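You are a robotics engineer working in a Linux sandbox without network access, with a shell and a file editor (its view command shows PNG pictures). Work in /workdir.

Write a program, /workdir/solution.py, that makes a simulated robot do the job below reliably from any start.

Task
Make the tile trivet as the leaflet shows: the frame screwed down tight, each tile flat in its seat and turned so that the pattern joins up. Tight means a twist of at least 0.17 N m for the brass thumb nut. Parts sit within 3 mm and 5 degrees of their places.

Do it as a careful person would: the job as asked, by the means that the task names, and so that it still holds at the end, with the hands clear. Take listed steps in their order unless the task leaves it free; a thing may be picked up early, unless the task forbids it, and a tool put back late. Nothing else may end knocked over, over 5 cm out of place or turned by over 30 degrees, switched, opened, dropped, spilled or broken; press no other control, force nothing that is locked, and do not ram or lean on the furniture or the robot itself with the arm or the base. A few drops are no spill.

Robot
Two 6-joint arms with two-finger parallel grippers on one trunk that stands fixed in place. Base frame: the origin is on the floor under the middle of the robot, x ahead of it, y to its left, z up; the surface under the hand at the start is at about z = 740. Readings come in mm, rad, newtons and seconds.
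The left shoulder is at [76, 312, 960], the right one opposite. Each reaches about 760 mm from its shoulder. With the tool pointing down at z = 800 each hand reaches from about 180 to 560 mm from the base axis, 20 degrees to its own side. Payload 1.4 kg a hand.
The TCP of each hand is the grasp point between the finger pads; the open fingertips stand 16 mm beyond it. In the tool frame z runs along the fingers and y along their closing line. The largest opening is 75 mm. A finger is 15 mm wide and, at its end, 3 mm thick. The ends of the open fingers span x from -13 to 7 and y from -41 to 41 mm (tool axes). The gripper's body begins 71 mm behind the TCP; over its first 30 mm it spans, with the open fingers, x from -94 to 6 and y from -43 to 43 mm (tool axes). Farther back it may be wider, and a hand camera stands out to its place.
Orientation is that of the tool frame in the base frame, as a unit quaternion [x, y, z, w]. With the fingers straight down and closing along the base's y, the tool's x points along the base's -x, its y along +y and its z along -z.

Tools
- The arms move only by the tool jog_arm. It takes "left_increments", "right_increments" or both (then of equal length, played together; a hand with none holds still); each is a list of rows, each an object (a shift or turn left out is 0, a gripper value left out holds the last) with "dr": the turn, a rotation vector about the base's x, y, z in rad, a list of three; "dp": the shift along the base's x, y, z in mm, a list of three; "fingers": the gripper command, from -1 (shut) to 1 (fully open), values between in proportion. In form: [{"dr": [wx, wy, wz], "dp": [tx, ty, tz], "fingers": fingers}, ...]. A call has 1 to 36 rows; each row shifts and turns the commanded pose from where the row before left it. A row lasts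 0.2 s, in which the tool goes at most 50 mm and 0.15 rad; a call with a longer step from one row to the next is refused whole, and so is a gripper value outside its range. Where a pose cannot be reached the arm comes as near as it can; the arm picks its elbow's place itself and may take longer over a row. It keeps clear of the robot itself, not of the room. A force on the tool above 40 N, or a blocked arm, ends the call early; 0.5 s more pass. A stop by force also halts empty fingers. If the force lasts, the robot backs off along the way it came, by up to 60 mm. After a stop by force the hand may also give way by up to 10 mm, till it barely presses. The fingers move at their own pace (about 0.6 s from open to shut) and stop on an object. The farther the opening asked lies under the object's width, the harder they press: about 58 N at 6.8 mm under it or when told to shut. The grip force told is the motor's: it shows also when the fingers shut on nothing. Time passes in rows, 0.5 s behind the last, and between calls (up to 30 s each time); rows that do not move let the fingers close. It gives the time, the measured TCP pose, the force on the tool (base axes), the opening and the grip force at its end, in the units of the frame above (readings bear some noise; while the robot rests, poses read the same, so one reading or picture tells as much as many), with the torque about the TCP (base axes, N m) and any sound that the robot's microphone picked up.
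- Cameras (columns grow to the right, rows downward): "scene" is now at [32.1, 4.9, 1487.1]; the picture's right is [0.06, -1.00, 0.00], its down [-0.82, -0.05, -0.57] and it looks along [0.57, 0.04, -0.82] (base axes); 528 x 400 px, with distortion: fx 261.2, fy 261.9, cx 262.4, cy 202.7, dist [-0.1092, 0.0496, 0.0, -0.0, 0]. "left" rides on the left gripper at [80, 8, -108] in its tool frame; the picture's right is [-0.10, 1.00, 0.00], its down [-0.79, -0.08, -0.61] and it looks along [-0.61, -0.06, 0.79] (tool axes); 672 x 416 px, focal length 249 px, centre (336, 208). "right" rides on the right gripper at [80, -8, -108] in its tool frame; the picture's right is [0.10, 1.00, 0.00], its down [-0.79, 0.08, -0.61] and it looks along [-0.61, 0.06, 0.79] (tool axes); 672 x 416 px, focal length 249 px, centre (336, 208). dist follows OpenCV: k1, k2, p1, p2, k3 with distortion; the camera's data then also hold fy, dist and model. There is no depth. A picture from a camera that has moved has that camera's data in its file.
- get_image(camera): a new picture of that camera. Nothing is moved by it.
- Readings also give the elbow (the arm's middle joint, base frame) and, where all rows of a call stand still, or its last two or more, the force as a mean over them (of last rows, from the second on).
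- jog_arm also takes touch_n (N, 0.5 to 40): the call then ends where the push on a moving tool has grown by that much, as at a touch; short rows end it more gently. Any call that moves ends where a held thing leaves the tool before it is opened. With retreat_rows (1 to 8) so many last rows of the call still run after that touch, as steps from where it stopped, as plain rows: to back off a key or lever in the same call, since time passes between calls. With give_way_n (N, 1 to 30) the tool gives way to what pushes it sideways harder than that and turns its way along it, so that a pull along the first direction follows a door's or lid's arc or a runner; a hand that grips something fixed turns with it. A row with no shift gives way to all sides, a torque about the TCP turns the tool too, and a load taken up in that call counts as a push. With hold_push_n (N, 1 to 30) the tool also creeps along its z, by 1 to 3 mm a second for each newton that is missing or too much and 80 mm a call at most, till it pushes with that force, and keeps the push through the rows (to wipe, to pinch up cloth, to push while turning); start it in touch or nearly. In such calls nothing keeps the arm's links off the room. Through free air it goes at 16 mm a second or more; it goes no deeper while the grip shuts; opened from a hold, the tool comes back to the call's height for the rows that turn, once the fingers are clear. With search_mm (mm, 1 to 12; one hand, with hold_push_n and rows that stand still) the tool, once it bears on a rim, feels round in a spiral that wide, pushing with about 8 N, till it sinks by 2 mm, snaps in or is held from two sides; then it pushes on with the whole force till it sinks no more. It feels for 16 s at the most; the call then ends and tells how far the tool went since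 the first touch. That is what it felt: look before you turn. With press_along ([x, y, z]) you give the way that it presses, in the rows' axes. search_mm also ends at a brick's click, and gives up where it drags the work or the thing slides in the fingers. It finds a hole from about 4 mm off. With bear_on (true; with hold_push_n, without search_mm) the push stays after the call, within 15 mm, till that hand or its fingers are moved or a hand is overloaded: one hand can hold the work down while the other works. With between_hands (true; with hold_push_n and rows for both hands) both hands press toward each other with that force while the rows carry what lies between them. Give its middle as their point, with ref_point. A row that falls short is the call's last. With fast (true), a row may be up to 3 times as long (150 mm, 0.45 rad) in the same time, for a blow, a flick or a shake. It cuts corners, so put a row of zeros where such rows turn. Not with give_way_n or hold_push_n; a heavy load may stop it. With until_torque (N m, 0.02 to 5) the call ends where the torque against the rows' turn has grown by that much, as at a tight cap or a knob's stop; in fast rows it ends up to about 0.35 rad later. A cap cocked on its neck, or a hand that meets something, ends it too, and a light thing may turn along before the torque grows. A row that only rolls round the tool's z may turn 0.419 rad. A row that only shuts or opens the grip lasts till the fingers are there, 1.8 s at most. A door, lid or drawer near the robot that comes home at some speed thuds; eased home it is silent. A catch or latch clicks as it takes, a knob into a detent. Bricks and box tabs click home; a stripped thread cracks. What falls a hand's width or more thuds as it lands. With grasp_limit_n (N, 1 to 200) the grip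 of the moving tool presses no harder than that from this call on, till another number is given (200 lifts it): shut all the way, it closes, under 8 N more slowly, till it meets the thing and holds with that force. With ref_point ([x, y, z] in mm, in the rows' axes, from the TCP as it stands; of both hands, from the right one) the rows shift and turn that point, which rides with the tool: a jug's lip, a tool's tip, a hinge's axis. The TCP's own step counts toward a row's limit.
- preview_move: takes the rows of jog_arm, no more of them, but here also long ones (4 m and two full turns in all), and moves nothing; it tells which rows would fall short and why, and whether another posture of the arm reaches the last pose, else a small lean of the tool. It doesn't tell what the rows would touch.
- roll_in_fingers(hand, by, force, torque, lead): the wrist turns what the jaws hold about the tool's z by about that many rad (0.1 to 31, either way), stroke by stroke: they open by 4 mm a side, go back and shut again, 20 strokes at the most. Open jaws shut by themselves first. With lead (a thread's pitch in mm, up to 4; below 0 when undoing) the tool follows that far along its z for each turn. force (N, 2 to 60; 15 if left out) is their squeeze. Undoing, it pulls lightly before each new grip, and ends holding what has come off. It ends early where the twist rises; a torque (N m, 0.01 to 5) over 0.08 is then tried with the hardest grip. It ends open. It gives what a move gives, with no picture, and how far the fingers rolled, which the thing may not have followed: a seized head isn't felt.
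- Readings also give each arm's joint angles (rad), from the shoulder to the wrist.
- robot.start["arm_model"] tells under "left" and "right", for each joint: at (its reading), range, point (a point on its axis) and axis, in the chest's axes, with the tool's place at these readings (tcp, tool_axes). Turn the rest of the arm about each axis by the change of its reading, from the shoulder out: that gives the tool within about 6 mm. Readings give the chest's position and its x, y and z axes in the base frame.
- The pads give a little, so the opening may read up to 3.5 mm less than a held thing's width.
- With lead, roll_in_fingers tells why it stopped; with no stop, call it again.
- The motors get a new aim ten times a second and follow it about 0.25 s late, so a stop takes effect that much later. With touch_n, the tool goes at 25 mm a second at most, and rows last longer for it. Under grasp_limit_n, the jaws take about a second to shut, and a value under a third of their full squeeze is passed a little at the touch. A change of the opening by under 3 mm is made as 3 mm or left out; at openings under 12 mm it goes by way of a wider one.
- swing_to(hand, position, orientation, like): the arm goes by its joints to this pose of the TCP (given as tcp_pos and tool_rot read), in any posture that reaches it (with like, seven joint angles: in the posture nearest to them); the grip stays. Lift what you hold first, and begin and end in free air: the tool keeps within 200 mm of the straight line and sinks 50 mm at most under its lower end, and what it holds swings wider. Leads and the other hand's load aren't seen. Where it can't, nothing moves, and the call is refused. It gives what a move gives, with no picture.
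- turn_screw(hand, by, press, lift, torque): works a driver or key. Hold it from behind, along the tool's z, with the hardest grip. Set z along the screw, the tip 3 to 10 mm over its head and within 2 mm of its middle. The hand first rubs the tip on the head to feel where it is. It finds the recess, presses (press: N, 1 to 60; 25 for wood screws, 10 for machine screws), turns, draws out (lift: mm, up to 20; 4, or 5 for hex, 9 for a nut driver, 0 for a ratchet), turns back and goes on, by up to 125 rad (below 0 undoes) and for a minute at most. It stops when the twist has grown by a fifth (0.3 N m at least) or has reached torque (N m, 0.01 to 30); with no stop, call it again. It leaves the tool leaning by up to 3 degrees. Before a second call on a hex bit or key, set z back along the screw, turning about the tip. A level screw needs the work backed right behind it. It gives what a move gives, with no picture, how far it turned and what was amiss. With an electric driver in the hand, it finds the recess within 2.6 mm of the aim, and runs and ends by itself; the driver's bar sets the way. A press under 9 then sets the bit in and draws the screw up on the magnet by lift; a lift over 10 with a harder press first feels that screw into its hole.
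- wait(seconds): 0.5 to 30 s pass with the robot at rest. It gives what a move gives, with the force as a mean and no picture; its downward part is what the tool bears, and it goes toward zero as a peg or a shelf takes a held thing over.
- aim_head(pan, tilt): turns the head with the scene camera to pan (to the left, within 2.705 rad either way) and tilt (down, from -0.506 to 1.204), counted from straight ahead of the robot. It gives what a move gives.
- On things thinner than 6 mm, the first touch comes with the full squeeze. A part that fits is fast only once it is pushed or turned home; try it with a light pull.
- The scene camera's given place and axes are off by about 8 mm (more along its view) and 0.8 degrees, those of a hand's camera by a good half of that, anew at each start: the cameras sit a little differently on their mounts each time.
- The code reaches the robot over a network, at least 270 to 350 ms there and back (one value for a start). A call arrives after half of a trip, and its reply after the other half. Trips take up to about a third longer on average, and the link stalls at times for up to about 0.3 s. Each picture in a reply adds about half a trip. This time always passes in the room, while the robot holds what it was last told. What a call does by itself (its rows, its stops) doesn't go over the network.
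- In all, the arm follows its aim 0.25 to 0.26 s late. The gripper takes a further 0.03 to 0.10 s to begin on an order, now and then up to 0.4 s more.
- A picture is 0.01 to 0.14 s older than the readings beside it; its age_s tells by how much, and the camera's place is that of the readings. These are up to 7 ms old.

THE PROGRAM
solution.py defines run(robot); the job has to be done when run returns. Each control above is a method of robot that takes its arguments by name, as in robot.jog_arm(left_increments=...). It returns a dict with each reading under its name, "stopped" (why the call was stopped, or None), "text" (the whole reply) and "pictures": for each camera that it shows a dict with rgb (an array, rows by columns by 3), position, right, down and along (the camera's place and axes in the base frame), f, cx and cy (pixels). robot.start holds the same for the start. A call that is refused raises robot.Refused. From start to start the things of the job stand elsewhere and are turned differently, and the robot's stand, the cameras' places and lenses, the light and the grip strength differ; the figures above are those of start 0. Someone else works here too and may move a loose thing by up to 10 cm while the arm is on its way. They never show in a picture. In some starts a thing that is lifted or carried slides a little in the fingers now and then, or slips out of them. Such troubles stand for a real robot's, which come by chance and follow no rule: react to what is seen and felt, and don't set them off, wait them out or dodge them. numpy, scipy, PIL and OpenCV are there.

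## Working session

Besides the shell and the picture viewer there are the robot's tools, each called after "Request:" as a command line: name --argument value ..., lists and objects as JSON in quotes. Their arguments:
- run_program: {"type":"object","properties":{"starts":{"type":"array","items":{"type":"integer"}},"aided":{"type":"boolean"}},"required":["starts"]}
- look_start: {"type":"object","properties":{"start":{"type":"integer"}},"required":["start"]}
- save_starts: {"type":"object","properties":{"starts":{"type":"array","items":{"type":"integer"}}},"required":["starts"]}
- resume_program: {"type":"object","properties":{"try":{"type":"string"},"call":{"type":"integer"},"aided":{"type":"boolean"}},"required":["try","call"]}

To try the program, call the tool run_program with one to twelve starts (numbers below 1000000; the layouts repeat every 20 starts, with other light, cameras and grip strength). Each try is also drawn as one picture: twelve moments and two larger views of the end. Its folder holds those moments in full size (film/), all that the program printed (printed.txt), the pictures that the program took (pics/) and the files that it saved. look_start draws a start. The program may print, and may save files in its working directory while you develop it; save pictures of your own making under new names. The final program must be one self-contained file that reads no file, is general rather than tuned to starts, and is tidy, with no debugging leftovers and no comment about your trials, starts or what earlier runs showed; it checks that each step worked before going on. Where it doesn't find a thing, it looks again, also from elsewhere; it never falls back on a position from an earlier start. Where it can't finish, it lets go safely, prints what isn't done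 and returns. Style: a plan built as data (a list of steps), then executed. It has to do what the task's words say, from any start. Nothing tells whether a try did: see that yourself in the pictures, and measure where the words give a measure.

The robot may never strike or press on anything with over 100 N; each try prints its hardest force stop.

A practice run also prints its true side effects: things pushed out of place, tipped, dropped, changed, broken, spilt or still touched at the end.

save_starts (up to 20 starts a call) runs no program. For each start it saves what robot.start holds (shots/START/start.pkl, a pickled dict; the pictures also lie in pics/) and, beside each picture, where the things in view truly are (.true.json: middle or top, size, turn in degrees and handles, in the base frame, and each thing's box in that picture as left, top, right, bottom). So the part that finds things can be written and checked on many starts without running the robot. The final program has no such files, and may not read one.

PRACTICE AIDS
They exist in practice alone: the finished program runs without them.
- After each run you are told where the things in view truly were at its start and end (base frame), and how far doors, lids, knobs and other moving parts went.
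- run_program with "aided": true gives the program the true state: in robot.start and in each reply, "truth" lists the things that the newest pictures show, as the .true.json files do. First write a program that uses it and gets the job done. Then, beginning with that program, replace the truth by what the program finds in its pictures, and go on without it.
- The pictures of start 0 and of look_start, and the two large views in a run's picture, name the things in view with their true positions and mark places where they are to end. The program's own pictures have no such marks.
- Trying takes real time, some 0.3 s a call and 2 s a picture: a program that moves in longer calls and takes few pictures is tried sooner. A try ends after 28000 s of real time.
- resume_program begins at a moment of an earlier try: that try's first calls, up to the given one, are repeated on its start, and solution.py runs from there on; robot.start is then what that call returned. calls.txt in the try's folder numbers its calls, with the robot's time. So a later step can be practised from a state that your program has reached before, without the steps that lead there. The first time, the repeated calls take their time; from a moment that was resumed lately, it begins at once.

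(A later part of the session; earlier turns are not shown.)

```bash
        part.T = pose(part.T[:3, 3], move.start[:3, :3])
        hand.reach(shift(z=above + 1) @ part.T @ grip.tool, grip.opening)
        for height, mm, up in ((above - 1, 2.5, 3), (0, 2, 0.7), (0, 2, 0.7), (0, 2, 0.8), (0, 2.5, 1)):
            before = part.T
            self.inspect(hand, part)
            if norm(gap(part.T, before)[:3]) > 12 or norm(gap(part.T, before)[3:]) > 30 * DEG:
                raise Trouble(f"the {part.kind.name} has been moved")
            goal, weight = shift(z=height) @ part.T @ grip.tool, tip_tolerance(mm, up)
            log("  tip off", show(gap(hand.tool @ pose(TIP), goal @ pose(TIP))))  # DEV
            if hand.miss(goal, pose(TIP), weight) < 1:
                if not height:
                    break
                goal = part.T @ grip.tool
            if norm(gap(goal, hand.tool)[:3]) > 7:
                hand.reach(goal, step=6)
            else:
                hand.settle(goal, weight, tries=2)
        hand.set_fingers(0, rows=4)
        log("  closed", hand.opening, hand.reply[hand.name + "_finger_force"])  # DEV
        if hand.opening < min(grip.width, part.kind.size[1]) - 7:
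            raise Trouble(f"the fingers missed the {part.kind.name}")
        hand.held, hand.hold = part, inv(hand.tool) @ part.T
        hand.hold[1, 3] = inv(grip.tool)[1, 3]
        hand.reach(shift(z=16) @ hand.tool, step=6)
        self.see_held(hand, hand.look(), anew=True)
        log("  hold off", show(gap(hand.hold, inv(grip.tool))), hand.opening)  # DEV

    def let_go(self, hand, room):
        """Opens by so much beyond the part and lifts the fingers off it."""
        part = hand.held
        hand.send([hand.q])
        part.T, part.astray, hand.held = hand.tool @ hand.hold, False, None
        hand.set_fingers(min(hand.opening + 2 + room, FULL_OPENING), rows=4)
        hand.reach(shift(z=25) @ hand.tool, step=7)

    def set_down(self, hand, place):
        hand.travel(shift(z=8) @ place @ inv(hand.hold))
        self.see_held(hand, hand.look())
        hand.reach(shift(z=-1) @ place @ inv(hand.hold), step=4)
        self.let_go(hand, 10)

    def put_aside(self, hand):
        """Lays what a hand holds on the free table, as level as the hand can."""
        others, up = self.in_the_way(hand.held), hand.hold[:3, 2]
        lean = np.clip(np.arctan2(-up[0], -up[2]), -20 * DEG, 44 * DEG)

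        def worth(tool):
            points = apply(tool @ hand.hold, surface_of(hand.held.kind))
            room = min(others.distances(points).min(), 3 * others.clearance(tool, hand.opening + 12), points[:, 0].min() - 200, 35)
            return room - 3 * reach_cost(hand, tool) - apart(tool, hand.tool) / 50

        tools = [hand_pose((*point, SAFE_Z), bearing(hand.name, point) + swing * DEG, lean)
                 for point in FREE_TABLE for swing in (0, -45, 45, -90, 90)]
        tool = max((shift(z=TABLE_Z - 1 - hand.lowest(T)) @ T for T in tools), key=worth)
        log("ASIDE", hand.held.kind.name, tool[:3, 3])  # DEV
        hand.travel(shift(z=12) @ tool)
        hand.reach(tool, step=4)
        self.let_go(hand, 10)

    def fetch(self, part):
        """Brings a part forward to the free table."""
        def choose(part):
            here = self.ways_to_take(part)
            return min((best_move(self.hands, part.kind, here, stop) for stop in stops), key=lambda move: move.cost, default=Move(np.inf))

        stops = self.stops(part, (330, 240 * np.sign(part.T[1, 3])))
        move = self.approach(part, choose)
        self.take(part, move)
        self.set_down(move.hand, move.end)

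    def fetch_from_behind(self):
        """Brings forward the parts that no hand could take once the trivet has grown in front of them."""
        self.survey()
        trivet = [part_box(Part(seat.kind, self.board @ seat.T, seat)) for seat in SEATS]
        later = Obstacles(fixture_boxes(self.board) + trivet)
        for part in self.loose():
            if part.kind not in RAILS and cheapest(part.kind, self.ways_to_take(part, later)) > 11:
                if cheapest(part.kind, self.ways_to_take(part)) < cheapest(part.kind, self.ways_to_take(part, later)) - 1:
                    self.fetch(part)

    def clear_way(self, parts):
        """Fetches another part that keeps the hands from all of these."""
        for part, other in sorted(itertools.product(parts, self.loose()), key=lambda pair: apart(pair[0].T, pair[1].T)):
            if other is not part and apart(part.T, other.T) < 200 and np.isfinite(cheapest(other.kind, self.ways_to_take(other))):
                if np.isfinite(cheapest(part.kind, self.ways_to_take(part, self.obstacles(part, other)))):
                    return self.fetch(other)
        raise Trouble(f"no hand can take a {parts[0].kind.name}")

    def free_hands(self):
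        """Whatever has happened: lays down what is held, lets go of what is gripped, and lifts the hands."""
        self.surveyed = False
        for hand in self.hands:
            hand.send([hand.q] * 3)
            if hand.held and hand.opening < 8:
                log("DROPPED", hand.held.kind.name, hand.tool[:3, 3])  # DEV
                hand.held.T, hand.held.astray, hand.held = hand.tool @ hand.hold, True, None
            if hand.lowest(hand.tool) < SAFE_Z - 5:
                if not hand.held:
                    hand.set_fingers(min(hand.opening + 10, FULL_OPENING))
                hand.reach(hand.raised(hand.tool), step=7)
            hand.take_command()
            if hand.held:
                self.put_aside(hand)


# ---------------------------------------------------------------- fitting parts


def seat_tolerance(kind, place, mm, up):
    along, across = np.broadcast_to(mm, 2)
    if kind in RAILS:
        return tolerance(place, (along, across, up), (4, 0.7, along * 0.5))
    return tolerance(place, (along, across, up), (1.8, 1.8, 30 if kind is NUT else 1.0))


def bearing_points(kind, at):
    """Where a part bears on its seat, given its pose in the seat's frame; they lie at height 0 when it sits."""
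    points = [(-STUD, 0, 0), (STUD, 0, 0)] if kind in RAILS else [(0, 0, 0)] if kind is NUT else np.c_[SIGNS, np.zeros(4)] * 25
    down = np.array([0, 0, kind.size[2] / 2])
    return apply(at, points - down) + down


def height_over(kind, at):
    return bearing_points(kind, at)[:, 2].max()


def sits(seat, at):
    """Whether a part is in its seat, given its pose in the seat's frame; a tile on a rib is tilted by 3 degrees."""
    if seat.kind is NUT:
        return norm(at[:2, 3]) < 3.5 and at[2, 3] < seat.stop + 3.5
    low = height_over(seat.kind, at) if seat.kind in RAILS else at[2, 3]
    return norm(at[:2, 3]) < 3 and abs(yaw_of(at)) < 3 * DEG and low < 1.7 and tilt_of(at) < 1.8 * DEG


class Fitter(Handler):
    """Brings parts into their seats, watching part and base in the same picture."""

    def sight(self, hand, place):
        """Where the place (in the base's frame) is now, and the held part's pose in the place's frame."""
        view = hand.look()
        self.see_held(hand, view)
        T = self.see_board(hand, view, [(inv(hand.mount) @ hand.hold, hand.held.kind.faces)]) @ place
        log("  at", show(gap(inv(T) @ hand.tool @ hand.hold, np.eye(4))), "hold", show(gap(hand.hold, np.eye(4))[:3]), hand.q[2].round(2))  # DEV
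        return T, inv(T) @ hand.tool @ hand.hold

    def line_up(self, hand, place, aim, mm, done=lambda at: False, tries=14):
        """Nudges the held part onto the arc along which the shoulder alone lowers it to the aim."""
        for count in range(tries + 1):
            T, at = self.sight(hand, place)
            fall = hand.fall(hand.hold)
            shear = np.eye(6) - np.outer(fall - np.eye(6)[2], np.eye(6)[2])
            goal = moved(T @ inv(place) @ aim, fall * 2.7) @ inv(hand.hold)
            weight = seat_tolerance(hand.held.kind, T, mm, 1.8) @ shear
            log("     miss", (weight @ gap(goal @ hand.hold, hand.tool @ hand.hold)).round(1))  # DEV
            if done(at) or hand.miss(goal, hand.hold, weight) < 1 + 0.06 * count or count == tries:
                return at
            room = self.obstacles(hand.held).clearance(self.board @ inv(hand.board) @ goal, hand.opening)
            if hand.margin(goal) < -0.03 or room < -3:
                raise Trouble(f"the {hand.held.kind.name} has turned in the fingers")
            if np.abs(hand.joints_for(goal) - hand.q).max() > 0.07:
                hand.reach(goal, step=6)
            else:
                hand.nudge(hand.best_step(goal, hand.hold, weight))

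    def pass_gate(self, hand, place, aim, mm):
        """Lowers the held part through a narrow place, swaying it where it bears on the rim."""
        kind = hand.held.kind
        level = height_over(kind, inv(place) @ aim)

        def through(at):
            return height_over(kind, at) < level - 2.2 and apart(place @ at, aim) < 5

        for _ in range(3):
            at = self.line_up(hand, place, aim, mm, through)
            if through(at):
                return
            hand.sink(height_over(kind, at) - level + (6 if kind is NUT else 4.5))
            for sway in (2, 4, 0):
                _, at = self.sight(hand, place)
                if through(at):
                    return
                if not sway or apart(place @ at, aim) > 3.5:
                    break
                log("  wiggle")  # DEV
                hand.wiggle(1.5, sway)
            log("  not in")  # DEV
            hand.sink(-7)
        raise Trouble(f"the {kind.name} does not go in")

    def bottom_out(self, hand, place, height):
        """Brings a part that is guided already down to a height over its seat, as far as it will go."""
        for sway in (0, 0, 2, 3):
            T, at = self.sight(hand, place)
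            left = height_over(hand.held.kind, at) - height
            if left < 1.3:
                return
            if sway:
                hand.wiggle(1.5, sway)
            elif left > 4:
                hand.reach(T @ shift(z=height - 1) @ inv(hand.hold), step=4)
            else:
                hand.sink(left + 1.5)

    def lay(self, hand, place, drop):
        """Moves a tile out against the frame, which guides it, and lowers it between the ribs."""
        outward = np.sign(place[:2, 3].round())
        if outward.any():
            height = drop if outward.all() else max(drop, 5.5)
            hand.reach(hand.board @ shift(*(1.6 * outward), height) @ place @ inv(hand.hold), step=4)
        if not outward.all():
            room = np.abs(place[:2, :2].T) @ np.where(outward, 2.0, 0.5)
            at = self.line_up(hand, place, shift(*(0.3 * outward), max(drop, RIB_HEIGHT)) @ place, room, tries=6)
            hand.sink(height_over(hand.held.kind, at) - drop + 1)

    def insert(self, hand, seat, place, grip):
        part, kind = hand.held, seat.kind
        entry = seat.gates[0].over(place) if seat.gates else shift(z=RIB_HEIGHT) @ place
        tip, _ = min(tipped(kind), key=lambda way: way[1] + reach_cost(hand, self.board @ entry @ way[0] @ inv(hand.hold)))
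        drop = 0 if kind is NUT else min(7.0, drop_height(self.obstacles(part), self.board @ place @ inv(hand.hold), grip))
        log("INSERT", seat.name, "drop", drop, "slant", tilt_of(tip) / DEG)  # DEV
        hand.travel(self.board @ shift(z=9) @ entry @ tip @ inv(hand.hold))
        for gate in seat.gates:
            if gate.height > drop + 1.5:
                self.pass_gate(hand, place, gate.over(place) @ tip, gate.room)
        if kind in TILES:
            self.lay(hand, place, drop)
        elif tilt_of(tip) < 7 * DEG:
            self.bottom_out(hand, place, max(drop, seat.stop))
        self.let_go(hand, 5)
        self.confirm(hand, part, seat, place)

    def see_seated(self, hand, view, part, place, height):
        """The pose of a part in the frame of a place on the base, where it is expected at a height."""
        kind, expected = part.kind, shift(z=height) @ place
        board = self.see_board(hand, view, [(inv(view.camera) @ self.board_for(hand) @ expected, kind.faces)], part)
        if kind is NUT:
            trials = [(expected, (0.5, 0.5, 2.5), (0.3, 0.3, 0.01))]
        else:
            slants = [shift(z=4) @ turn(x=x * DEG, y=y * DEG / (4 if kind in RAILS else 1)) for x, y in ((10, 0), (-10, 0), (0, 10), (0, -10))]
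            trials = [(expected, (0.8, 0.8, 2), (3, 3, 1))] + [(expected @ slant, (3, 3, 3), (5, 5, 3)) for slant in slants]
        found = best_fit(self.see_part(hand, view, part, board @ T, mm, degrees, shadowed=True) for T, mm, degrees in trials)
        trace(hand, view, "seated", found)  # DEV
        at = inv(board @ place) @ view.camera @ found.T
        log("  seated", show(gap(at, np.eye(4))), "height", round(height_over(kind, at), 1), round(found.agree, 2), truth_near(board @ place))  # DEV
        return at, found.agree

    def pressing_pose(self, part, point):
        """The hand and the pose, as upright as may be, that put the shut fingertips on a point of a part."""
        obstacles = self.obstacles(part)

        def cost(way):
            hand, tool = way
            crowding = max(0.0, 3 - obstacles.clearance(shift(z=2) @ tool, 8))
            return reach_cost(hand, tool) + 2.5 * tilt_of(tool @ FINGERS_DOWN) + crowding + apart(tool, hand.tool) / 400

        return min(((hand, hand_pose(point, bearing(hand.name, point) + swing * DEG, lean * DEG))
                    for hand in self.hands for swing in (0, -25, 25) for lean in (8, 16, 24, 33, 40, 46)), key=cost)

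    def rub(self, part, spot):
        """Bears on a spot of a part that hangs in its seat and circles, so that it slips in; gives the hand."""
        hand, tool = self.pressing_pose(part, apply(part.T, spot))
        log("RUB", hand.name, "lean", round(tilt_of(tool @ FINGERS_DOWN) / DEG))  # DEV
        self.give_room(hand)
        hand.travel(shift(z=14) @ tool, 0)
        view = hand.look()
        tool = self.see_board(hand, view, [(inv(view.camera) @ part.T, part.kind.faces)], part) @ inv(self.board) @ tool
        angles = np.linspace(0, 4 * np.pi, 21)
        rounds = [(r * np.cos(a), r * np.sin(a), -6) for a, r in zip(angles, np.minimum(6, 5 * np.minimum(angles, angles[::-1])))]
        hand.follow([hand.joints_for(shift(*point) @ tool) for point in [(0, 0, 8), (0, 0, 3), (0, 0, -2)] + rounds])
        log("  rubbed", show(gap(hand.tool, tool)), hand.reply[hand.name + "_contact_force"])  # DEV
        hand.reach(shift(z=28) @ tool, step=7)
        return hand

    def confirm(self, hand, part, seat, place):
        """Checks that a part sits in its seat, and rubs it in where it hangs."""
        part.seat, part.astray = None, True
        for rubs_left in (3, 2, 1, 0):
            at, agree = self.see_seated(hand, hand.look(), part, place, seat.stop)
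            if agree < 0.4:
                raise Lost(f"the {seat.name} is not in its seat")
            if sits(seat, at):
                part.T = self.board @ place @ shift(*np.clip(at[:2, 3], -0.5, 0.5), seat.stop) @ turn(z=yaw_of(at))
                part.seat, part.astray = seat, False
                return
            part.T = self.board @ place @ at
            if part.kind is NUT or not rubs_left:
                raise Trouble(f"the {seat.name} does not sit in its seat")
            higher_end = -62 * np.sign(at[2, 0]) * (-1) ** rubs_left if part.kind in RAILS else 0
            hand = self.rub(part, (higher_end, 0, part.kind.size[2] / 2))

    def revisit(self, part, seat):
        """Goes to look at a part that seems to be in its seat."""
        place = min(twins(seat.kind, seat.T), key=lambda T: norm(gap(self.board @ T, part.T)[3:]))
        hand, tool = self.pressing_pose(part, apply(self.board @ place, (0, 0, seat.kind.size[2] / 2)))
        self.give_room(hand)
        hand.travel(shift(z=28) @ tool, FULL_OPENING)
        self.confirm(hand, part, seat, place)

    def part_in(self, seat):
        return next((part for part in self.parts if part.seat is seat), None)

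    def carry(self, seat):
        """Takes the handiest loose part a step on toward a seat: into it, or to the table for another grip."""
        kind, goal = seat.kind, self.board @ seat.T
        if not self.loose(kind):
            raise Lost(f"no {kind.name} is to be seen")
        for part in self.loose(kind):
            turned = 0 if kind is NUT else abs(wrap(yaw_of(part.T) - yaw_of(goal), kind.period))
            if part.astray and part.failures < 2 and apart(part.T, goal) < 12 and turned < 15 * DEG:
                part.failures += 1
                return self.revisit(part, seat)
        there = options(self.hands, kind, goal, self.obstacles(*(part for part in self.loose(kind) if part.astray)), seated=True)
        known_stops = functools.cache(lambda part, toppled: self.stops(part))

        def choose(part):
            return first_move(self.hands, kind, self.ways_to_take(part), there, lambda: known_stops(part, tilt_of(part.T) > 45 * DEG))

        costs = {part: choose(part).cost + 2 * part.failures - 50 * part.astray for part in self.loose(kind)}
        part = min(costs, key=costs.get)
        if not np.isfinite(costs[part]):
            return self.clear_way(self.loose(kind))
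        part.failures += 1
        move = self.approach(part, choose)
        self.shunned[move.hand, move.grip] += 1
        self.take(part, move)
        if move.final:
            self.insert(move.hand, seat, inv(self.board) @ move.end, move.grip)
        else:
            self.set_down(move.hand, move.end)
        self.shunned[move.hand, move.grip] -= 1
        part.failures = 0

    def install(self, seat):
        for _ in range(6):
            if self.part_in(seat):
                return
            self.survey()
            self.carry(seat)
        if not self.part_in(seat):
            raise Trouble(f"no way was found to bring a {seat.kind.name} to its seat")

    def review(self):
        """Looks at all the tiles once more, and goes to any that does not seem to lie flat."""
        for seat in TILE_SEATS:
            self.install(seat)
        hand = min(self.hands, key=lambda hand: apart(hand.tool, self.board))
        toward = bearing(hand.name, self.board[:3, 3])
        self.give_room(hand)
        hand.travel(hand_pose(apply(pose(self.board[:3, 3]) @ turn(z=toward), (0, 0, 85)), toward, 22 * DEG), FULL_OPENING)
        view, doubtful = hand.look(), []
        for seat in TILE_SEATS:
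            at, agree = self.see_seated(hand, view, self.part_in(seat), seat.T, 0)
            if agree < 0.5 or not sits(seat, at):
                doubtful.append(seat)
        for seat in doubtful:
            self.revisit(self.part_in(seat), seat)


# ---------------------------------------------------------------- screwing

NUT_OPENING = 42.0
THREAD_PITCH = 1.0
FEELING_TURN = 18 * DEG
TIGHT = 0.2  # N m beyond the friction of the arm and the thread


class Assembler(Fitter):
    """Also screws the nuts down."""

    def nut_height(self, hand, part):
        """How far a nut stands above the frame: reckoned from its turns, and corrected by a look."""
        place = self.board @ part.seat.T
        height = part.T[2, 3] - place[2, 3]
        at, agree = self.see_seated(hand, hand.look(), part, part.seat.T, height)
        if agree < 0.25:
            part.seat, part.astray = None, True
            raise Lost("a thumb nut is not on its stud")
        part.T = shift(z=height + 0.6 * agree * (at[2, 3] - height)) @ place
        return part.T[2, 3] - place[2, 3]

    def stroke(self, hand, axis, angle, idle):
        """Grips a nut and turns it, first a short way to feel its twist; gives that, and the angle made."""
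        hand.set_fingers(0, rows=1)
        start = hand.tool
        felt = hand.twist(axis, start, 0, -FEELING_TURN)
        twist = felt - min(np.median(idle or [0.1]), 0.15)
        idle.append(felt)
        log("  felt", round(felt, 2), round(twist, 2), hand.reply[hand.name + "_contact_force"], hand.opening)  # DEV
        if twist < TIGHT:
            with contextlib.suppress(Stopped):
                end = hand.twist(axis, start, -FEELING_TURN, angle, until_torque=float(np.clip(TIGHT + 0.03 - twist, 0.12, 0.22)))
                log("     end", round(end, 2))  # DEV
        hand.send([hand.q])
        return twist, angle / 2 + wrap(yaw_of(hand.tool @ inv(start)) - angle / 2)

    def tighten(self, seat):
        """Screws a nut down stroke by stroke, till it stands on the frame and its twist is felt twice."""
        self.install(seat)
        part = self.part_in(seat)
        hand, tool = screwing_grip(self.hands, self.board @ seat.T)
        back, fore = stroke_ends(hand, self.board @ seat.T, tool)
        middle, idle, tight = inv(self.board @ seat.T) @ tool, [], 0
        log("TIGHTEN", seat.name, hand.name, round(back / DEG), round(fore / DEG), "lean", round(tilt_of(tool @ FINGERS_DOWN) / DEG))  # DEV

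        def grip_at(angle):
            return self.board_for(hand) @ inv(self.board) @ pose(part.T[:3, 3], (self.board @ seat.T)[:3, :3]) @ turn(z=angle) @ middle

        self.give_room(hand)
        hand.travel(shift(z=16) @ grip_at(back), NUT_OPENING)
        self.nut_height(hand, part)
        hand.reach(grip_at(back), step=6)
        for _ in range(int(12 * 2 * np.pi / (back - fore)) + 6):
            height = self.nut_height(hand, part)
            hand.settle(grip_at(back), tip_tolerance(2.5, 1.8), tries=3)
            if hand.miss(grip_at(back), pose(TIP), tip_tolerance(3.5, 2.8)) > 1.2:
                log("  unsettled", show(gap(hand.tool @ pose(TIP), grip_at(back) @ pose(TIP))))  # DEV
                continue
            twist, turned = self.stroke(hand, hand.board @ seat.T, fore - back, idle)
            log("  turned", round(turned / DEG), "height", round(height, 1))  # DEV
            tight = tight + 1 if twist >= TIGHT and height < 1.5 else 0
            part.T = shift(z=THREAD_PITCH * turned / (2 * np.pi)) @ part.T
            hand.set_fingers(NUT_OPENING, rows=2)
            if tight == 2:
                break
            hand.follow([hand.joints_for(grip_at(angle)) for angle in eased(back + turned, back, 0.125)])
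            hand.command += 0.6 * (hand.q - hand.command)
        hand.reach(shift(z=22) @ hand.tool, step=7)
        hand.take_command()
        if tight < 2:
            raise Trouble(f"the {seat.name} does not come tight")
E
cat > src/k_run.py <<'E'

# ---------------------------------------------------------------- the plan

ATTEMPTS = 6


@dataclass
class Step:
    words: str
    action: object
    arguments: tuple = ()


def make_plan(job):
    """The leaflet's steps in their order, after getting to know the bench."""
    plan = [Step("raise the hands", job.free_hands), Step("find the base", job.find_board)]
    plan += [Step(f"calibrate the {hand.name} hand", job.calibrate, (hand,)) for hand in job.hands]
    plan += [Step("fetch what lies behind the base", job.fetch_from_behind)]
    plan += [Step(f"put on the {seat.name}", job.install, (seat,)) for seat in RAIL_SEATS]
    for seat in NUT_SEATS:
        plan += [Step(f"put on the {seat.name}", job.install, (seat,)), Step(f"tighten the {seat.name}", job.tighten, (seat,))]
    plan += [Step(f"lay the {seat.name}", job.install, (seat,)) for seat in TILE_SEATS]
    return plan + [Step("check that the tiles lie flat", job.review)]


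def carry_out(job, step):
    """Does a step, starting it afresh with free hands where it goes wrong; tells whether it is done."""
    for attempt in range(ATTEMPTS):
        try:
            if attempt:
                job.free_hands()
            step.action(*step.arguments)
            checkpoint(job, step.words)  # DEV
            return True
        except (Trouble, job.robot.Refused, np.linalg.LinAlgError, cv2.error) as trouble:
            log("TROUBLE", step.words, ":", trouble, "" if isinstance(trouble, Trouble) else traceback.format_exc())  # DEV
            print(f"Could not {step.words}: {trouble}.")
    return False


def execute(job, plan):
    done = len(list(itertools.takewhile(lambda step: carry_out(job, step), plan)))
    last_steps = [Step("let go", job.free_hands), Step("take the hands away", job.give_room, (None,))]
    left = plan[done:] + [step for step in last_steps if not carry_out(job, step)]
    print("Not done: " + "; ".join(step.words for step in left) + "." if left else "The trivet is made.")


def run(robot):
    job = Assembler(robot)
    execute(job, make_plan(job))
E
python3 - <<'E'
exec(open('/workdir/ed.py').read())
sub('a_base.py',"import contextlib","import collections\nimport contextlib")
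between('f_hand.py','    def travel(','        above_start,','''    def travel(self, goal, opening=None):
        """Up, across above everything on the bench, and down to the goal."""
        start, self.board = self.tool, None
''')
s=open('/workdir/devlib.py').read()
s=s.replace("p.seat.name if p.seat else None,p.failures)","p.seat.name if p.seat else None,p.failures,p.astray)").replace("job.parts=[Part(KINDS[k],T,seats.get(s),f) for k,T,s,f in st['parts']]","job.parts=[Part(KINDS[k],T,seats.get(s),*f) for k,T,s,*f in st['parts']]; job.surveyed=True")
s=s.replace("    t=min((t for t in r.truth if","    t=min((t for t in r.truth if").replace("    return f\"true {t['name'][:6]}","    return f\"true {t['name'][:6]}")
s=s.replace("    if not r or not r.truth: return ''\n","    if not r or not r.truth or not any('base' not in t['name'] and 'board' not in t['name'] for t in r.truth): return ''\n")
s=s.replace("if f.agree<.7: log","if f.agree<.6: log")
open('/workdir/devlib.py','w').write(s)
E
python3 build.py dev; python3 -m pyflakes solution.py 2>/dev/null | head; ls *.py | tr '\n' ' '; cat t2.py | head -40
```

```text
2241 lines
build.py bun.py bun2.py bun3.py bunlib.py calib.py cmp.py devlib.py e1.py e2.py e3.py ed.py ex1.py ex2.py ex3.py ex4.py ex5.py exlib.py hdr.py id.py kfit.py kin.py kin0.py lag.py mm.py models0.py mont.py mv.py nutcal.py off.py ov.py solution.py t.py t2.py t3.py t4.py t5.py t6.py t7.py tr.py walls.py zoom.py exec(open('src/a_base.py').read()+open('src/c_render.py').read()+open('models0.py').read()+open('calib.py').read())
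import pickle,time,kin
np.set_printoptions(precision=2,suppress=True,linewidth=150)
G,_=pickle.load(open('cal1.pkl','rb')); B=m_board(G); W=shift(533,25,757)
data={}
for run in ['003_start0','005_start20','006_start0']:
  L=pickle.load(open(f'runs/{run}/log.pkl','rb'))
  for i,(n,k,o) in enumerate(L):
    if n!='get_image' or k['camera']=='scene': continue
    h=k['camera']; v=crude_mask(make_view(o['pictures'][h]),0); T=inv(v.camera)@W
    T=search(v,T,B,48,4,spins=np.radians([-4,0,4]))
    f=fit(v,T,B,loose_prior(20,5),passes=((4,5),(2,6),(2,4),(1,4),(1,3)))
    r=L[i-1][2]; tool=pose(r[h+'_tcp_pos'],Rotation.from_quat(r[h+'_tool_rot']).as_matrix())
    if f.agree>.8 and f.count>400: data.setdefault((run[4:],h),[]).append((kin.ik(h,tool[:3,3],tool[:3,:3])[0],inv(tool)@v.camera,f))
def model_(h,q,x,mount):
    q=q.copy(); J=[0,1,3,4,5,6]; q[J]+=x[:6]
    f=q[1]+q[3]-kin.BEND
    q[1]+=x[6]*(.55*np.sin(q[1])+.45*np.sin(f)); q[3]+=x[7]*np.sin(f)
    return shift(*x[8:11])@pose(*kin.fk6(h,q))@mount@turn(*x[11:14])@shift(*x[14:17])
sig=np.r_[[.04]*6,.02,.02,[2]*3,[.008]*3,[4]*3]
for (run,h),D in data.items():
    def res(x,raw=False):
        r=[]
        for q,m,f in D:
            d=gap(inv(model_(h,q,x,m))@W,f.T); C=f.cov+np.diag(np.r_[[1.]*3,[.003]*3]**2)
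            r.append(d if raw else np.linalg.solve(np.linalg.cholesky(C),d))
        return np.array(r) if raw else np.r_[np.ravel(r),x/sig]
    x=least_squares(res,np.zeros(17)).x; r=res(x,True)
    print(run,h,len(D),'off',x[:6]/DEG,'sag',x[6:8]/DEG,'base',x[8:11],'mount',x[11:14]/DEG,x[14:],'\n    rms',np.sqrt((r**2).mean(0))*[1,1,1,57,57,57])
```

```bash
cd /workdir; wc -l src/*; ls
```

```text
    88 src/a_base.py
   269 src/b_arm.py
   375 src/c_render.py
   123 src/d_models.py
    66 src/e_spot.py
   122 src/f_hand.py
   227 src/g_route.py
    33 src/h_plan.py
   311 src/i_eyes.py
   497 src/j_work.py
    50 src/k_run.py
  2161 total
build.py
bun.pkl
bun.py
bun2.py
bun3.py
bunlib.py
cal1.pkl
calF.pkl
calib.py
cmp.py
devlib.py
e1.py
e2.py
e3.py
ed.py
ex1.py
ex2.py
ex3.py
ex4.py
ex5.py
exlib.py
hdr.py
id.py
kfit.py
kin.py
kin0.py
lag.py
mm.py
models0.py
mont.py
mv.py
nutcal.py
o1.txt
o2.txt
off.py
ov.py
pics
runs
shots
solution.py
src
src_bak5
start0
t.py
t2.py
t3.py
t4.py
t5.py
t6.py
t7.py
tr.py
v
walls.py
zoom.py
```

```bash
cd /workdir; cat src/a_base.py src/b_arm.py
```

```text
"""Builds the tile trivet: rails, thumb nuts and tiles, each guided by the hand cameras."""
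import collections
import contextlib
import functools
import itertools
from dataclasses import dataclass, field

import cv2
import numpy as np
from numpy.lib.stride_tricks import sliding_window_view
from scipy.optimize import least_squares
from scipy.spatial import ConvexHull
from scipy.spatial.transform import Rotation

# ---------------------------------------------------------------- poses (4 x 4, mm)

DEG = np.pi / 180


def pose(p=(0, 0, 0), R=None):
    T = np.eye(4)
    T[:3, 3] = p
    if R is not None:
        T[:3, :3] = R
    return T


def shift(x=0.0, y=0.0, z=0.0):
    return pose((x, y, z))


def turn(x=0.0, y=0.0, z=0.0):
    return pose(R=cv2.Rodrigues(np.array([x, y, z], float))[0])


def inv(T):
    return pose(-T[:3, :3].T @ T[:3, 3], T[:3, :3].T)


def apply(T, points):
    return np.asarray(points, float) @ T[:3, :3].T + T[:3, 3]


def rotvec(R):
    return Rotation.from_matrix(R[:3, :3]).as_rotvec()


def gap(A, B):
    """Shift and turn that take pose B to pose A, in the axes that both are given in."""
    return np.r_[A[:3, 3] - B[:3, 3], rotvec(A[:3, :3] @ B[:3, :3].T)]


def moved(T, d):
    """The inverse of gap: T shifted by d[:3] and turned about its own origin by d[3:]."""
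    return pose(T[:3, 3] + d[:3], turn(*d[3:])[:3, :3] @ T[:3, :3])


def blend(A, B, t):
    return moved(A, gap(B, A) * t)


def swung(axis, angle, T):
    """T turned about the z axis of another pose."""
    return axis @ turn(z=angle) @ inv(axis) @ T


def eased(start, end, step):
    """Values that lead from start to end by about step, and by less at both ends."""
    count = int(abs(end - start) / step) + 2
    steps = np.r_[0.4, np.ones(count - 1), 0.4]
    return start + (end - start) * np.cumsum(steps) / steps.sum()


def yaw_of(T):
    return np.arctan2(T[1, 0] - T[0, 1], T[0, 0] + T[1, 1])


def tilt_of(T):
    return np.arccos(np.clip(T[2, 2], -1, 1))


def wrap(a, period=2 * np.pi):
    return (a + period / 2) % period - period / 2


def norm(v):
    return float(np.linalg.norm(v))


# ---------------------------------------------------------------- arm geometry
# Joints: base yaw, shoulder, elbow, wrist pitch, wrist side, roll.

SIDE = {"left": 1.0, "right": -1.0}
UPPER_ARM, FOREARM, ELBOW_BEND = 264.0, float(np.hypot(245, 60)), float(np.arctan2(60, 245))
WRIST, HAND, TCP_OFFSET, SHOULDER_OFFSET = 74.05, 166.3, 44.0, 20.0
JOINT_LOW = np.array([-2.5, -1.5, 0.40, -1.53, -1.53, -2.05])
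JOINT_HIGH = np.array([2.5, 2.05, 3.05, 1.53, 1.53, 2.05])
FINGERS_DOWN = turn(y=np.pi)
TIP = np.array([6.0, 0.0, 16.0])  # the corner of the fingertips that is lowest when the hand leans outward
FULL_OPENING = 75.0


def base_of(name):
    return np.array([60.0, 300.0 * SIDE[name], 960.0])


def forward(name, q):
    fore, lean = q[1] + q[2] - ELBOW_BEND, np.pi - q[1] - q[2] - q[3]
    out = SHOULDER_OFFSET + UPPER_ARM * np.sin(q[1]) + FOREARM * np.sin(fore) + WRIST * np.sin(lean)
    up = UPPER_ARM * np.cos(q[1]) + FOREARM * np.cos(fore) - WRIST * np.cos(lean)
    R = (turn(z=q[0]) @ turn(y=-lean) @ turn(x=q[4]) @ FINGERS_DOWN @ turn(z=q[5]))[:3, :3]
    return pose(base_of(name) + [out * np.cos(q[0]), out * np.sin(q[0]), up] + R @ [TCP_OFFSET, 0, HAND], R)


def inverse(name, T):
    """Joint angles for a tool pose; the elbow comes out straight where the pose is too far away."""
    wrist = T[:3, 3] - T[:3, :3] @ [TCP_OFFSET, 0, HAND] - base_of(name)
    yaw = np.arctan2(wrist[1], wrist[0])
    local = turn(z=-yaw) @ T
    side, lean = np.arcsin(np.clip(local[1, 2], -1, 1)), np.arctan2(local[0, 2], -local[2, 2])
    roll = yaw_of((turn(y=-lean) @ turn(x=side) @ FINGERS_DOWN).T @ pose(R=local[:3, :3]))
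    out = np.hypot(wrist[0], wrist[1]) - SHOULDER_OFFSET - WRIST * np.sin(lean)
    up = wrist[2] + WRIST * np.cos(lean)
    bend = np.arccos(np.clip((out ** 2 + up ** 2 - UPPER_ARM ** 2 - FOREARM ** 2) / (2 * UPPER_ARM * FOREARM), -1, 1))
    shoulder = np.arctan2(out, up) - np.arctan2(FOREARM * np.sin(bend), UPPER_ARM + FOREARM * np.cos(bend))
    elbow = bend + ELBOW_BEND
    return np.array([yaw, shoulder, elbow, np.pi - lean - shoulder - elbow, side, roll])


def joint_margin(q):
    return float(min((q - JOINT_LOW).min(), (JOINT_HIGH - q).min()))


def jacobian(pose_of, q):
    T = pose_of(q)
    return np.column_stack([gap(pose_of(q + 1e-5 * axis), T) / 1e-5 for axis in np.eye(6)])


def hand_pose(tip, azimuth, lean):
    """The tool pose with the fingertips' corner at tip, the fingers leaning toward the azimuth."""
    return pose(tip) @ turn(z=azimuth) @ turn(y=-lean) @ FINGERS_DOWN @ pose(-TIP)


def bearing(name, point):
    d = np.asarray(point)[:2] - base_of(name)[:2]
    return np.arctan2(d[1], d[0])


def gravity_load(q):
    """The weight's moment on shoulder and elbow, as a share of that of the outstretched arm."""
    fore = np.sin(q[1] + q[2] - ELBOW_BEND)
    return np.array([0.55 * np.sin(q[1]) + 0.45 * np.sin(fore), fore])


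# ---------------------------------------------------------------- moving a soft arm with friction

FRICTION = np.array([[7, 10, 14, 22, 19, 13], [7, 13, 19, 22, 19, 13]]) * 1e-3  # rad trailed, going up and down
LOAD_FRICTION = np.outer([28e-3, 36e-3], np.eye(6)[1])  # added at the shoulder under the full weight
RUNNING_FRICTION = np.array([3, 2, 2, 5, 6, 6]) * 1e-3  # added in long moves
BREAKAWAY = np.array([2.2, 1.45, 1.7, 1.6, 1.3, 1.45])  # the least pulse that moves a joint, over its friction
PULSE_GAIN = np.array([0.45, 0.7, 0.9, 0.5, 0.3, 0.38])  # how far it moves for what the pulse has beyond that
SCATTER = np.array([1.5, 3.5, 6.0, 2.5, 1.3, 1.3]) * 1e-3  # how exactly it makes a small step
LONGEST_PULSE = 0.016
STIFFNESS = np.array([80.0, 80.0, 80.0, 10.0, 10.0, 10.0]) * 1e3  # N mm / rad
SHOULDER = np.eye(6)[1]
SUBSETS = [np.array(s) for s in itertools.product((False, True), repeat=6) if any(s)]


class Trouble(Exception):
    """A step did not work out; the plan may try it again."""


class Lost(Trouble):
    """A part is not where it was believed to be."""


class Stopped(Trouble):
    """A move ended early."""


class Arm:
    """One arm: its readings, its calibration, and moves that allow for the joints' friction."""

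    def __init__(self, robot, name):
        self.robot, self.name = robot, name
        self.calibration = np.zeros(11)  # joint zeros, sag of shoulder and elbow, shift of the base
        self.boost = np.zeros((2, 6))  # what pulses have lacked lately, going up and down
        self.read(robot.start)
        self.command = self.q.copy()

    def read(self, reply):
        s = SIDE[self.name]
        a = np.array(reply[self.name + "_joint angles"])
        q = np.array([-s * a[0], a[1], a[3], a[4], s * (a[5] - np.pi / 2), -s * a[6]])
        told = pose(reply[self.name + "_tcp_pos"], Rotation.from_quat(reply[self.name + "_tool_rot"]).as_matrix())
        weight = 1 / np.array([0.1, 0.1, 0.1, 1e-3, 1e-3, 1e-3])
        J = jacobian(lambda j: forward(self.name, j), q) * weight[:, None]
        self.q = q + np.linalg.solve(J.T @ J + np.eye(6) / 1e-3 ** 2, J.T @ (gap(told, forward(self.name, q)) * weight))
        self.opening = reply[self.name + "_opening"]
        self.reply = reply

    def true_pose(self, q, calibration=None):
        c = self.calibration if calibration is None else calibration
        return pose(c[8:]) @ forward(self.name, q + self.joint_errors(q, c))

    @staticmethod
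    def joint_errors(q, c):
        return c[:6] + np.r_[0, c[6:8] * gravity_load(q), 0, 0, 0]

    @property
    def tool(self):
        return self.true_pose(self.q)

    def joints_for(self, T):
        q = inverse(self.name, pose(-self.calibration[8:]) @ T)
        return q - self.joint_errors(q - self.calibration[:6], self.calibration)

    def margin(self, T):
        """How far (rad) the joints stay from their ends, with the command that holds them there."""
        true_bend = inverse(self.name, pose(-self.calibration[8:]) @ T)[2]
        return min(joint_margin(self.joints_for(T)) - 0.03, true_bend - JOINT_LOW[2])

    def lead(self, q, direction):
        """How far the command has to run ahead of joints that move in these directions."""
        width = FRICTION + LOAD_FRICTION * abs(gravity_load(q)[0])
        return direction * np.where(direction > 0, width[0], width[1])

    def send(self, commands, fingers=None, **options):
        """Plays joint commands as rows; fingers maps the index of a command to an opening."""
        rows, last = [], self.command
        for index, command in enumerate(commands):
            command = np.clip(command, JOINT_LOW, JOINT_HIGH)
            whole = gap(forward(self.name, command), forward(self.name, last))
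            count = int(max(norm(whole[:3]) / 45, norm(whole[3:]) / 0.14)) + 1
            poses = [forward(self.name, q) for q in np.linspace(last, command, count + 1)]
            steps = [gap(b, a) for a, b in zip(poses, poses[1:])]
            new = [{"dp": d[:3].tolist(), "dr": d[3:].tolist()} for d in steps]
            if fingers and index in fingers:
                new[0]["fingers"] = float(np.clip(2 * fingers[index] / FULL_OPENING - 1, -1, 1))
            rows += new
            last = command
        self.command = last
        for first in range(0, len(rows), 36):
            self.read(self.robot.jog_arm(**{self.name + "_increments": rows[first:first + 36]}, **options))
            if self.reply["stopped"]:
                self.command = self.q.copy()
                raise Stopped(f"the {self.name} arm was {self.reply['stopped']}")

    def take_command(self):
        """Sets the commanded pose anew, a little above where the hand is: stops and fixed things shift it."""
        self.command = self.q.copy()
        for lift in (10, 30, 0):
            q = np.clip(inverse(self.name, shift(z=lift) @ forward(self.name, self.q)), JOINT_LOW + 0.05, JOINT_HIGH - 0.05)
            T = forward(self.name, q)
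            try:
                self.read(self.robot.swing_to(hand=self.name, position=T[:3, 3].tolist(),
                                              orientation=Rotation.from_matrix(T[:3, :3]).as_quat().tolist()))
            except self.robot.Refused:
                continue
            self.command = q
            return

    def leading(self, path, start):
        """Commands that make the joints follow the path from start on."""
        steps = np.diff([start] + list(path), axis=0)
        running = RUNNING_FRICTION * np.clip(np.abs(steps).sum(0) / 0.12, 0, 1)
        directions = np.clip(steps / 1.5e-3, -1, 1)
        return [q + self.lead(q, direction) + running * direction for q, direction in zip(path, directions)]

    def line(self, start, goal, step=40.0, spin=0.13):
        """Joint waypoints along a straight line of the tool, slower toward its end."""
        whole = gap(goal, start)
        count = max(norm(whole[:3]) / step, norm(whole[3:]) / spin, 1e-3)
        ease = [count - left for left in (0.75, 0.2) if left < count]
        marks = (list(np.linspace(0, ease[0], int(np.ceil(ease[0])) + 1)[1:-1]) if ease else []) + ease + [count]
        return [self.joints_for(blend(start, goal, mark / count)) for mark in marks]

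    def follow(self, path, opening=None, opening_at=0):
        """Runs along joint waypoints and leaves the command where it holds the joints still."""
        commands = self.leading(path, self.q)
        self.boost *= 0.8
        self.send(commands + [commands[-1]] * 2 + [path[-1]], None if opening is None else {opening_at: opening})

    def nudge(self, change):
        """A small step of some joints while the others stay stuck: a short pulse that just frees them."""
        start, direction = self.q, np.sign(change)
        if np.abs(change).max() > LONGEST_PULSE:
            return self.follow([start + change])
        ways = np.array([direction > 0, direction < 0])
        pulse = BREAKAWAY * self.lead(start, direction) + 0.85 * change / PULSE_GAIN + direction * (self.boost * ways).sum(0)
        self.send([start + pulse, start + change])
        short = (start + 0.85 * change - self.q) * direction
        self.boost = np.clip(self.boost + ways * np.clip(0.5 * short / PULSE_GAIN, -4e-3, 4e-3), -8e-3, 14e-3)

    def fall(self, part):
        """How something in the hand moves for each mm that the shoulder alone lifts it."""
        way = gap(self.true_pose(self.q + 1e-4 * SHOULDER) @ part, self.tool @ part)
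        return way / way[2]

    def sink(self, depth):
        """Lowers the hand with the shoulder alone: how far is not exact, but the way is."""
        self.follow([self.q + SHOULDER * depth / norm(self.tool[:2, 3] - base_of(self.name)[:2])])

    def wiggle(self, press, sway, turns=2):
        """Bears down with so many newtons and sways the wrist in a circle, so that a part finds its way."""
        start, out = self.q, norm(self.tool[:2, 3] - base_of(self.name)[:2])
        down = self.lead(start, SHOULDER) + SHOULDER * press * out / STIFFNESS[1]
        width = self.lead(start, np.ones(6)) * 1.25 + sway / np.array([np.inf, np.inf, np.inf, 240, 170, 250])
        angles = np.arange(8 * turns) * np.pi / 4
        rounds = [start + down + width * [0, 0, 0, np.cos(a), np.sin(a), np.sin(1.5 * a)] for a in angles]
        self.send(rounds + [start + down] * 2 + [start])
        self.send([self.q])

    def twist(self, axis, start, first, last, **options):
        """Turns a gripped thing about an axis, bearing down a little; the angles count from the start pose."""
        path = [self.joints_for(shift(z=-min(2, 3 * abs(a))) @ swung(axis, a, start)) for a in eased(first, last, 0.125)]
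        commands = self.leading(path, self.q)
        self.send(commands + [commands[-1]] * 2, **options)
        return self.reply[self.name + "_wrist_torque"][2]

    def best_step(self, goal, part, weight):
        """The joint step expected to leave the least weighted error of a point that the hand carries."""
        error = weight @ gap(goal @ part, self.tool @ part)
        J = weight @ jacobian(lambda q: self.true_pose(q) @ part, self.q)
        noise = (J ** 2).sum(0) * SCATTER ** 2
        best = (error @ error, np.zeros(6))
        for used in SUBSETS:
            A = J[:, used]
            step = np.linalg.solve(A.T @ A + np.eye(used.sum()) * 0.03 / 0.03 ** 2, A.T @ error)
            cost = norm(error - A @ step) ** 2 + noise[used].sum()
            if cost < best[0]:
                best = (cost, np.zeros(6))
                best[1][used] = step
        return best[1]

    def miss(self, goal, part, weight):
        return float(np.abs(weight @ gap(goal @ part, self.tool @ part)).max())

    def settle(self, goal, weight, part=pose(TIP), tries=5):
        """Brings the tool to the goal, going by the readings, till the weighted error is under one."""
        for _ in range(tries):
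            if self.miss(goal, part, weight) < 1:
                return True
            step = self.best_step(goal, part, weight)
            if not step.any():
                break
            self.nudge(step)
        return self.miss(goal, part, weight) < 1

    def set_fingers(self, opening, rows=3, **options):
        self.send([self.command] * rows, {0: opening}, **options)


def tolerance(frame, mm, degrees):
    """Weights for errors, from what is allowed along and about the axes of a frame."""
    return np.diag(1 / np.r_[mm, np.array(degrees) * DEG]) @ np.kron(np.eye(2), frame[:3, :3].T)
```

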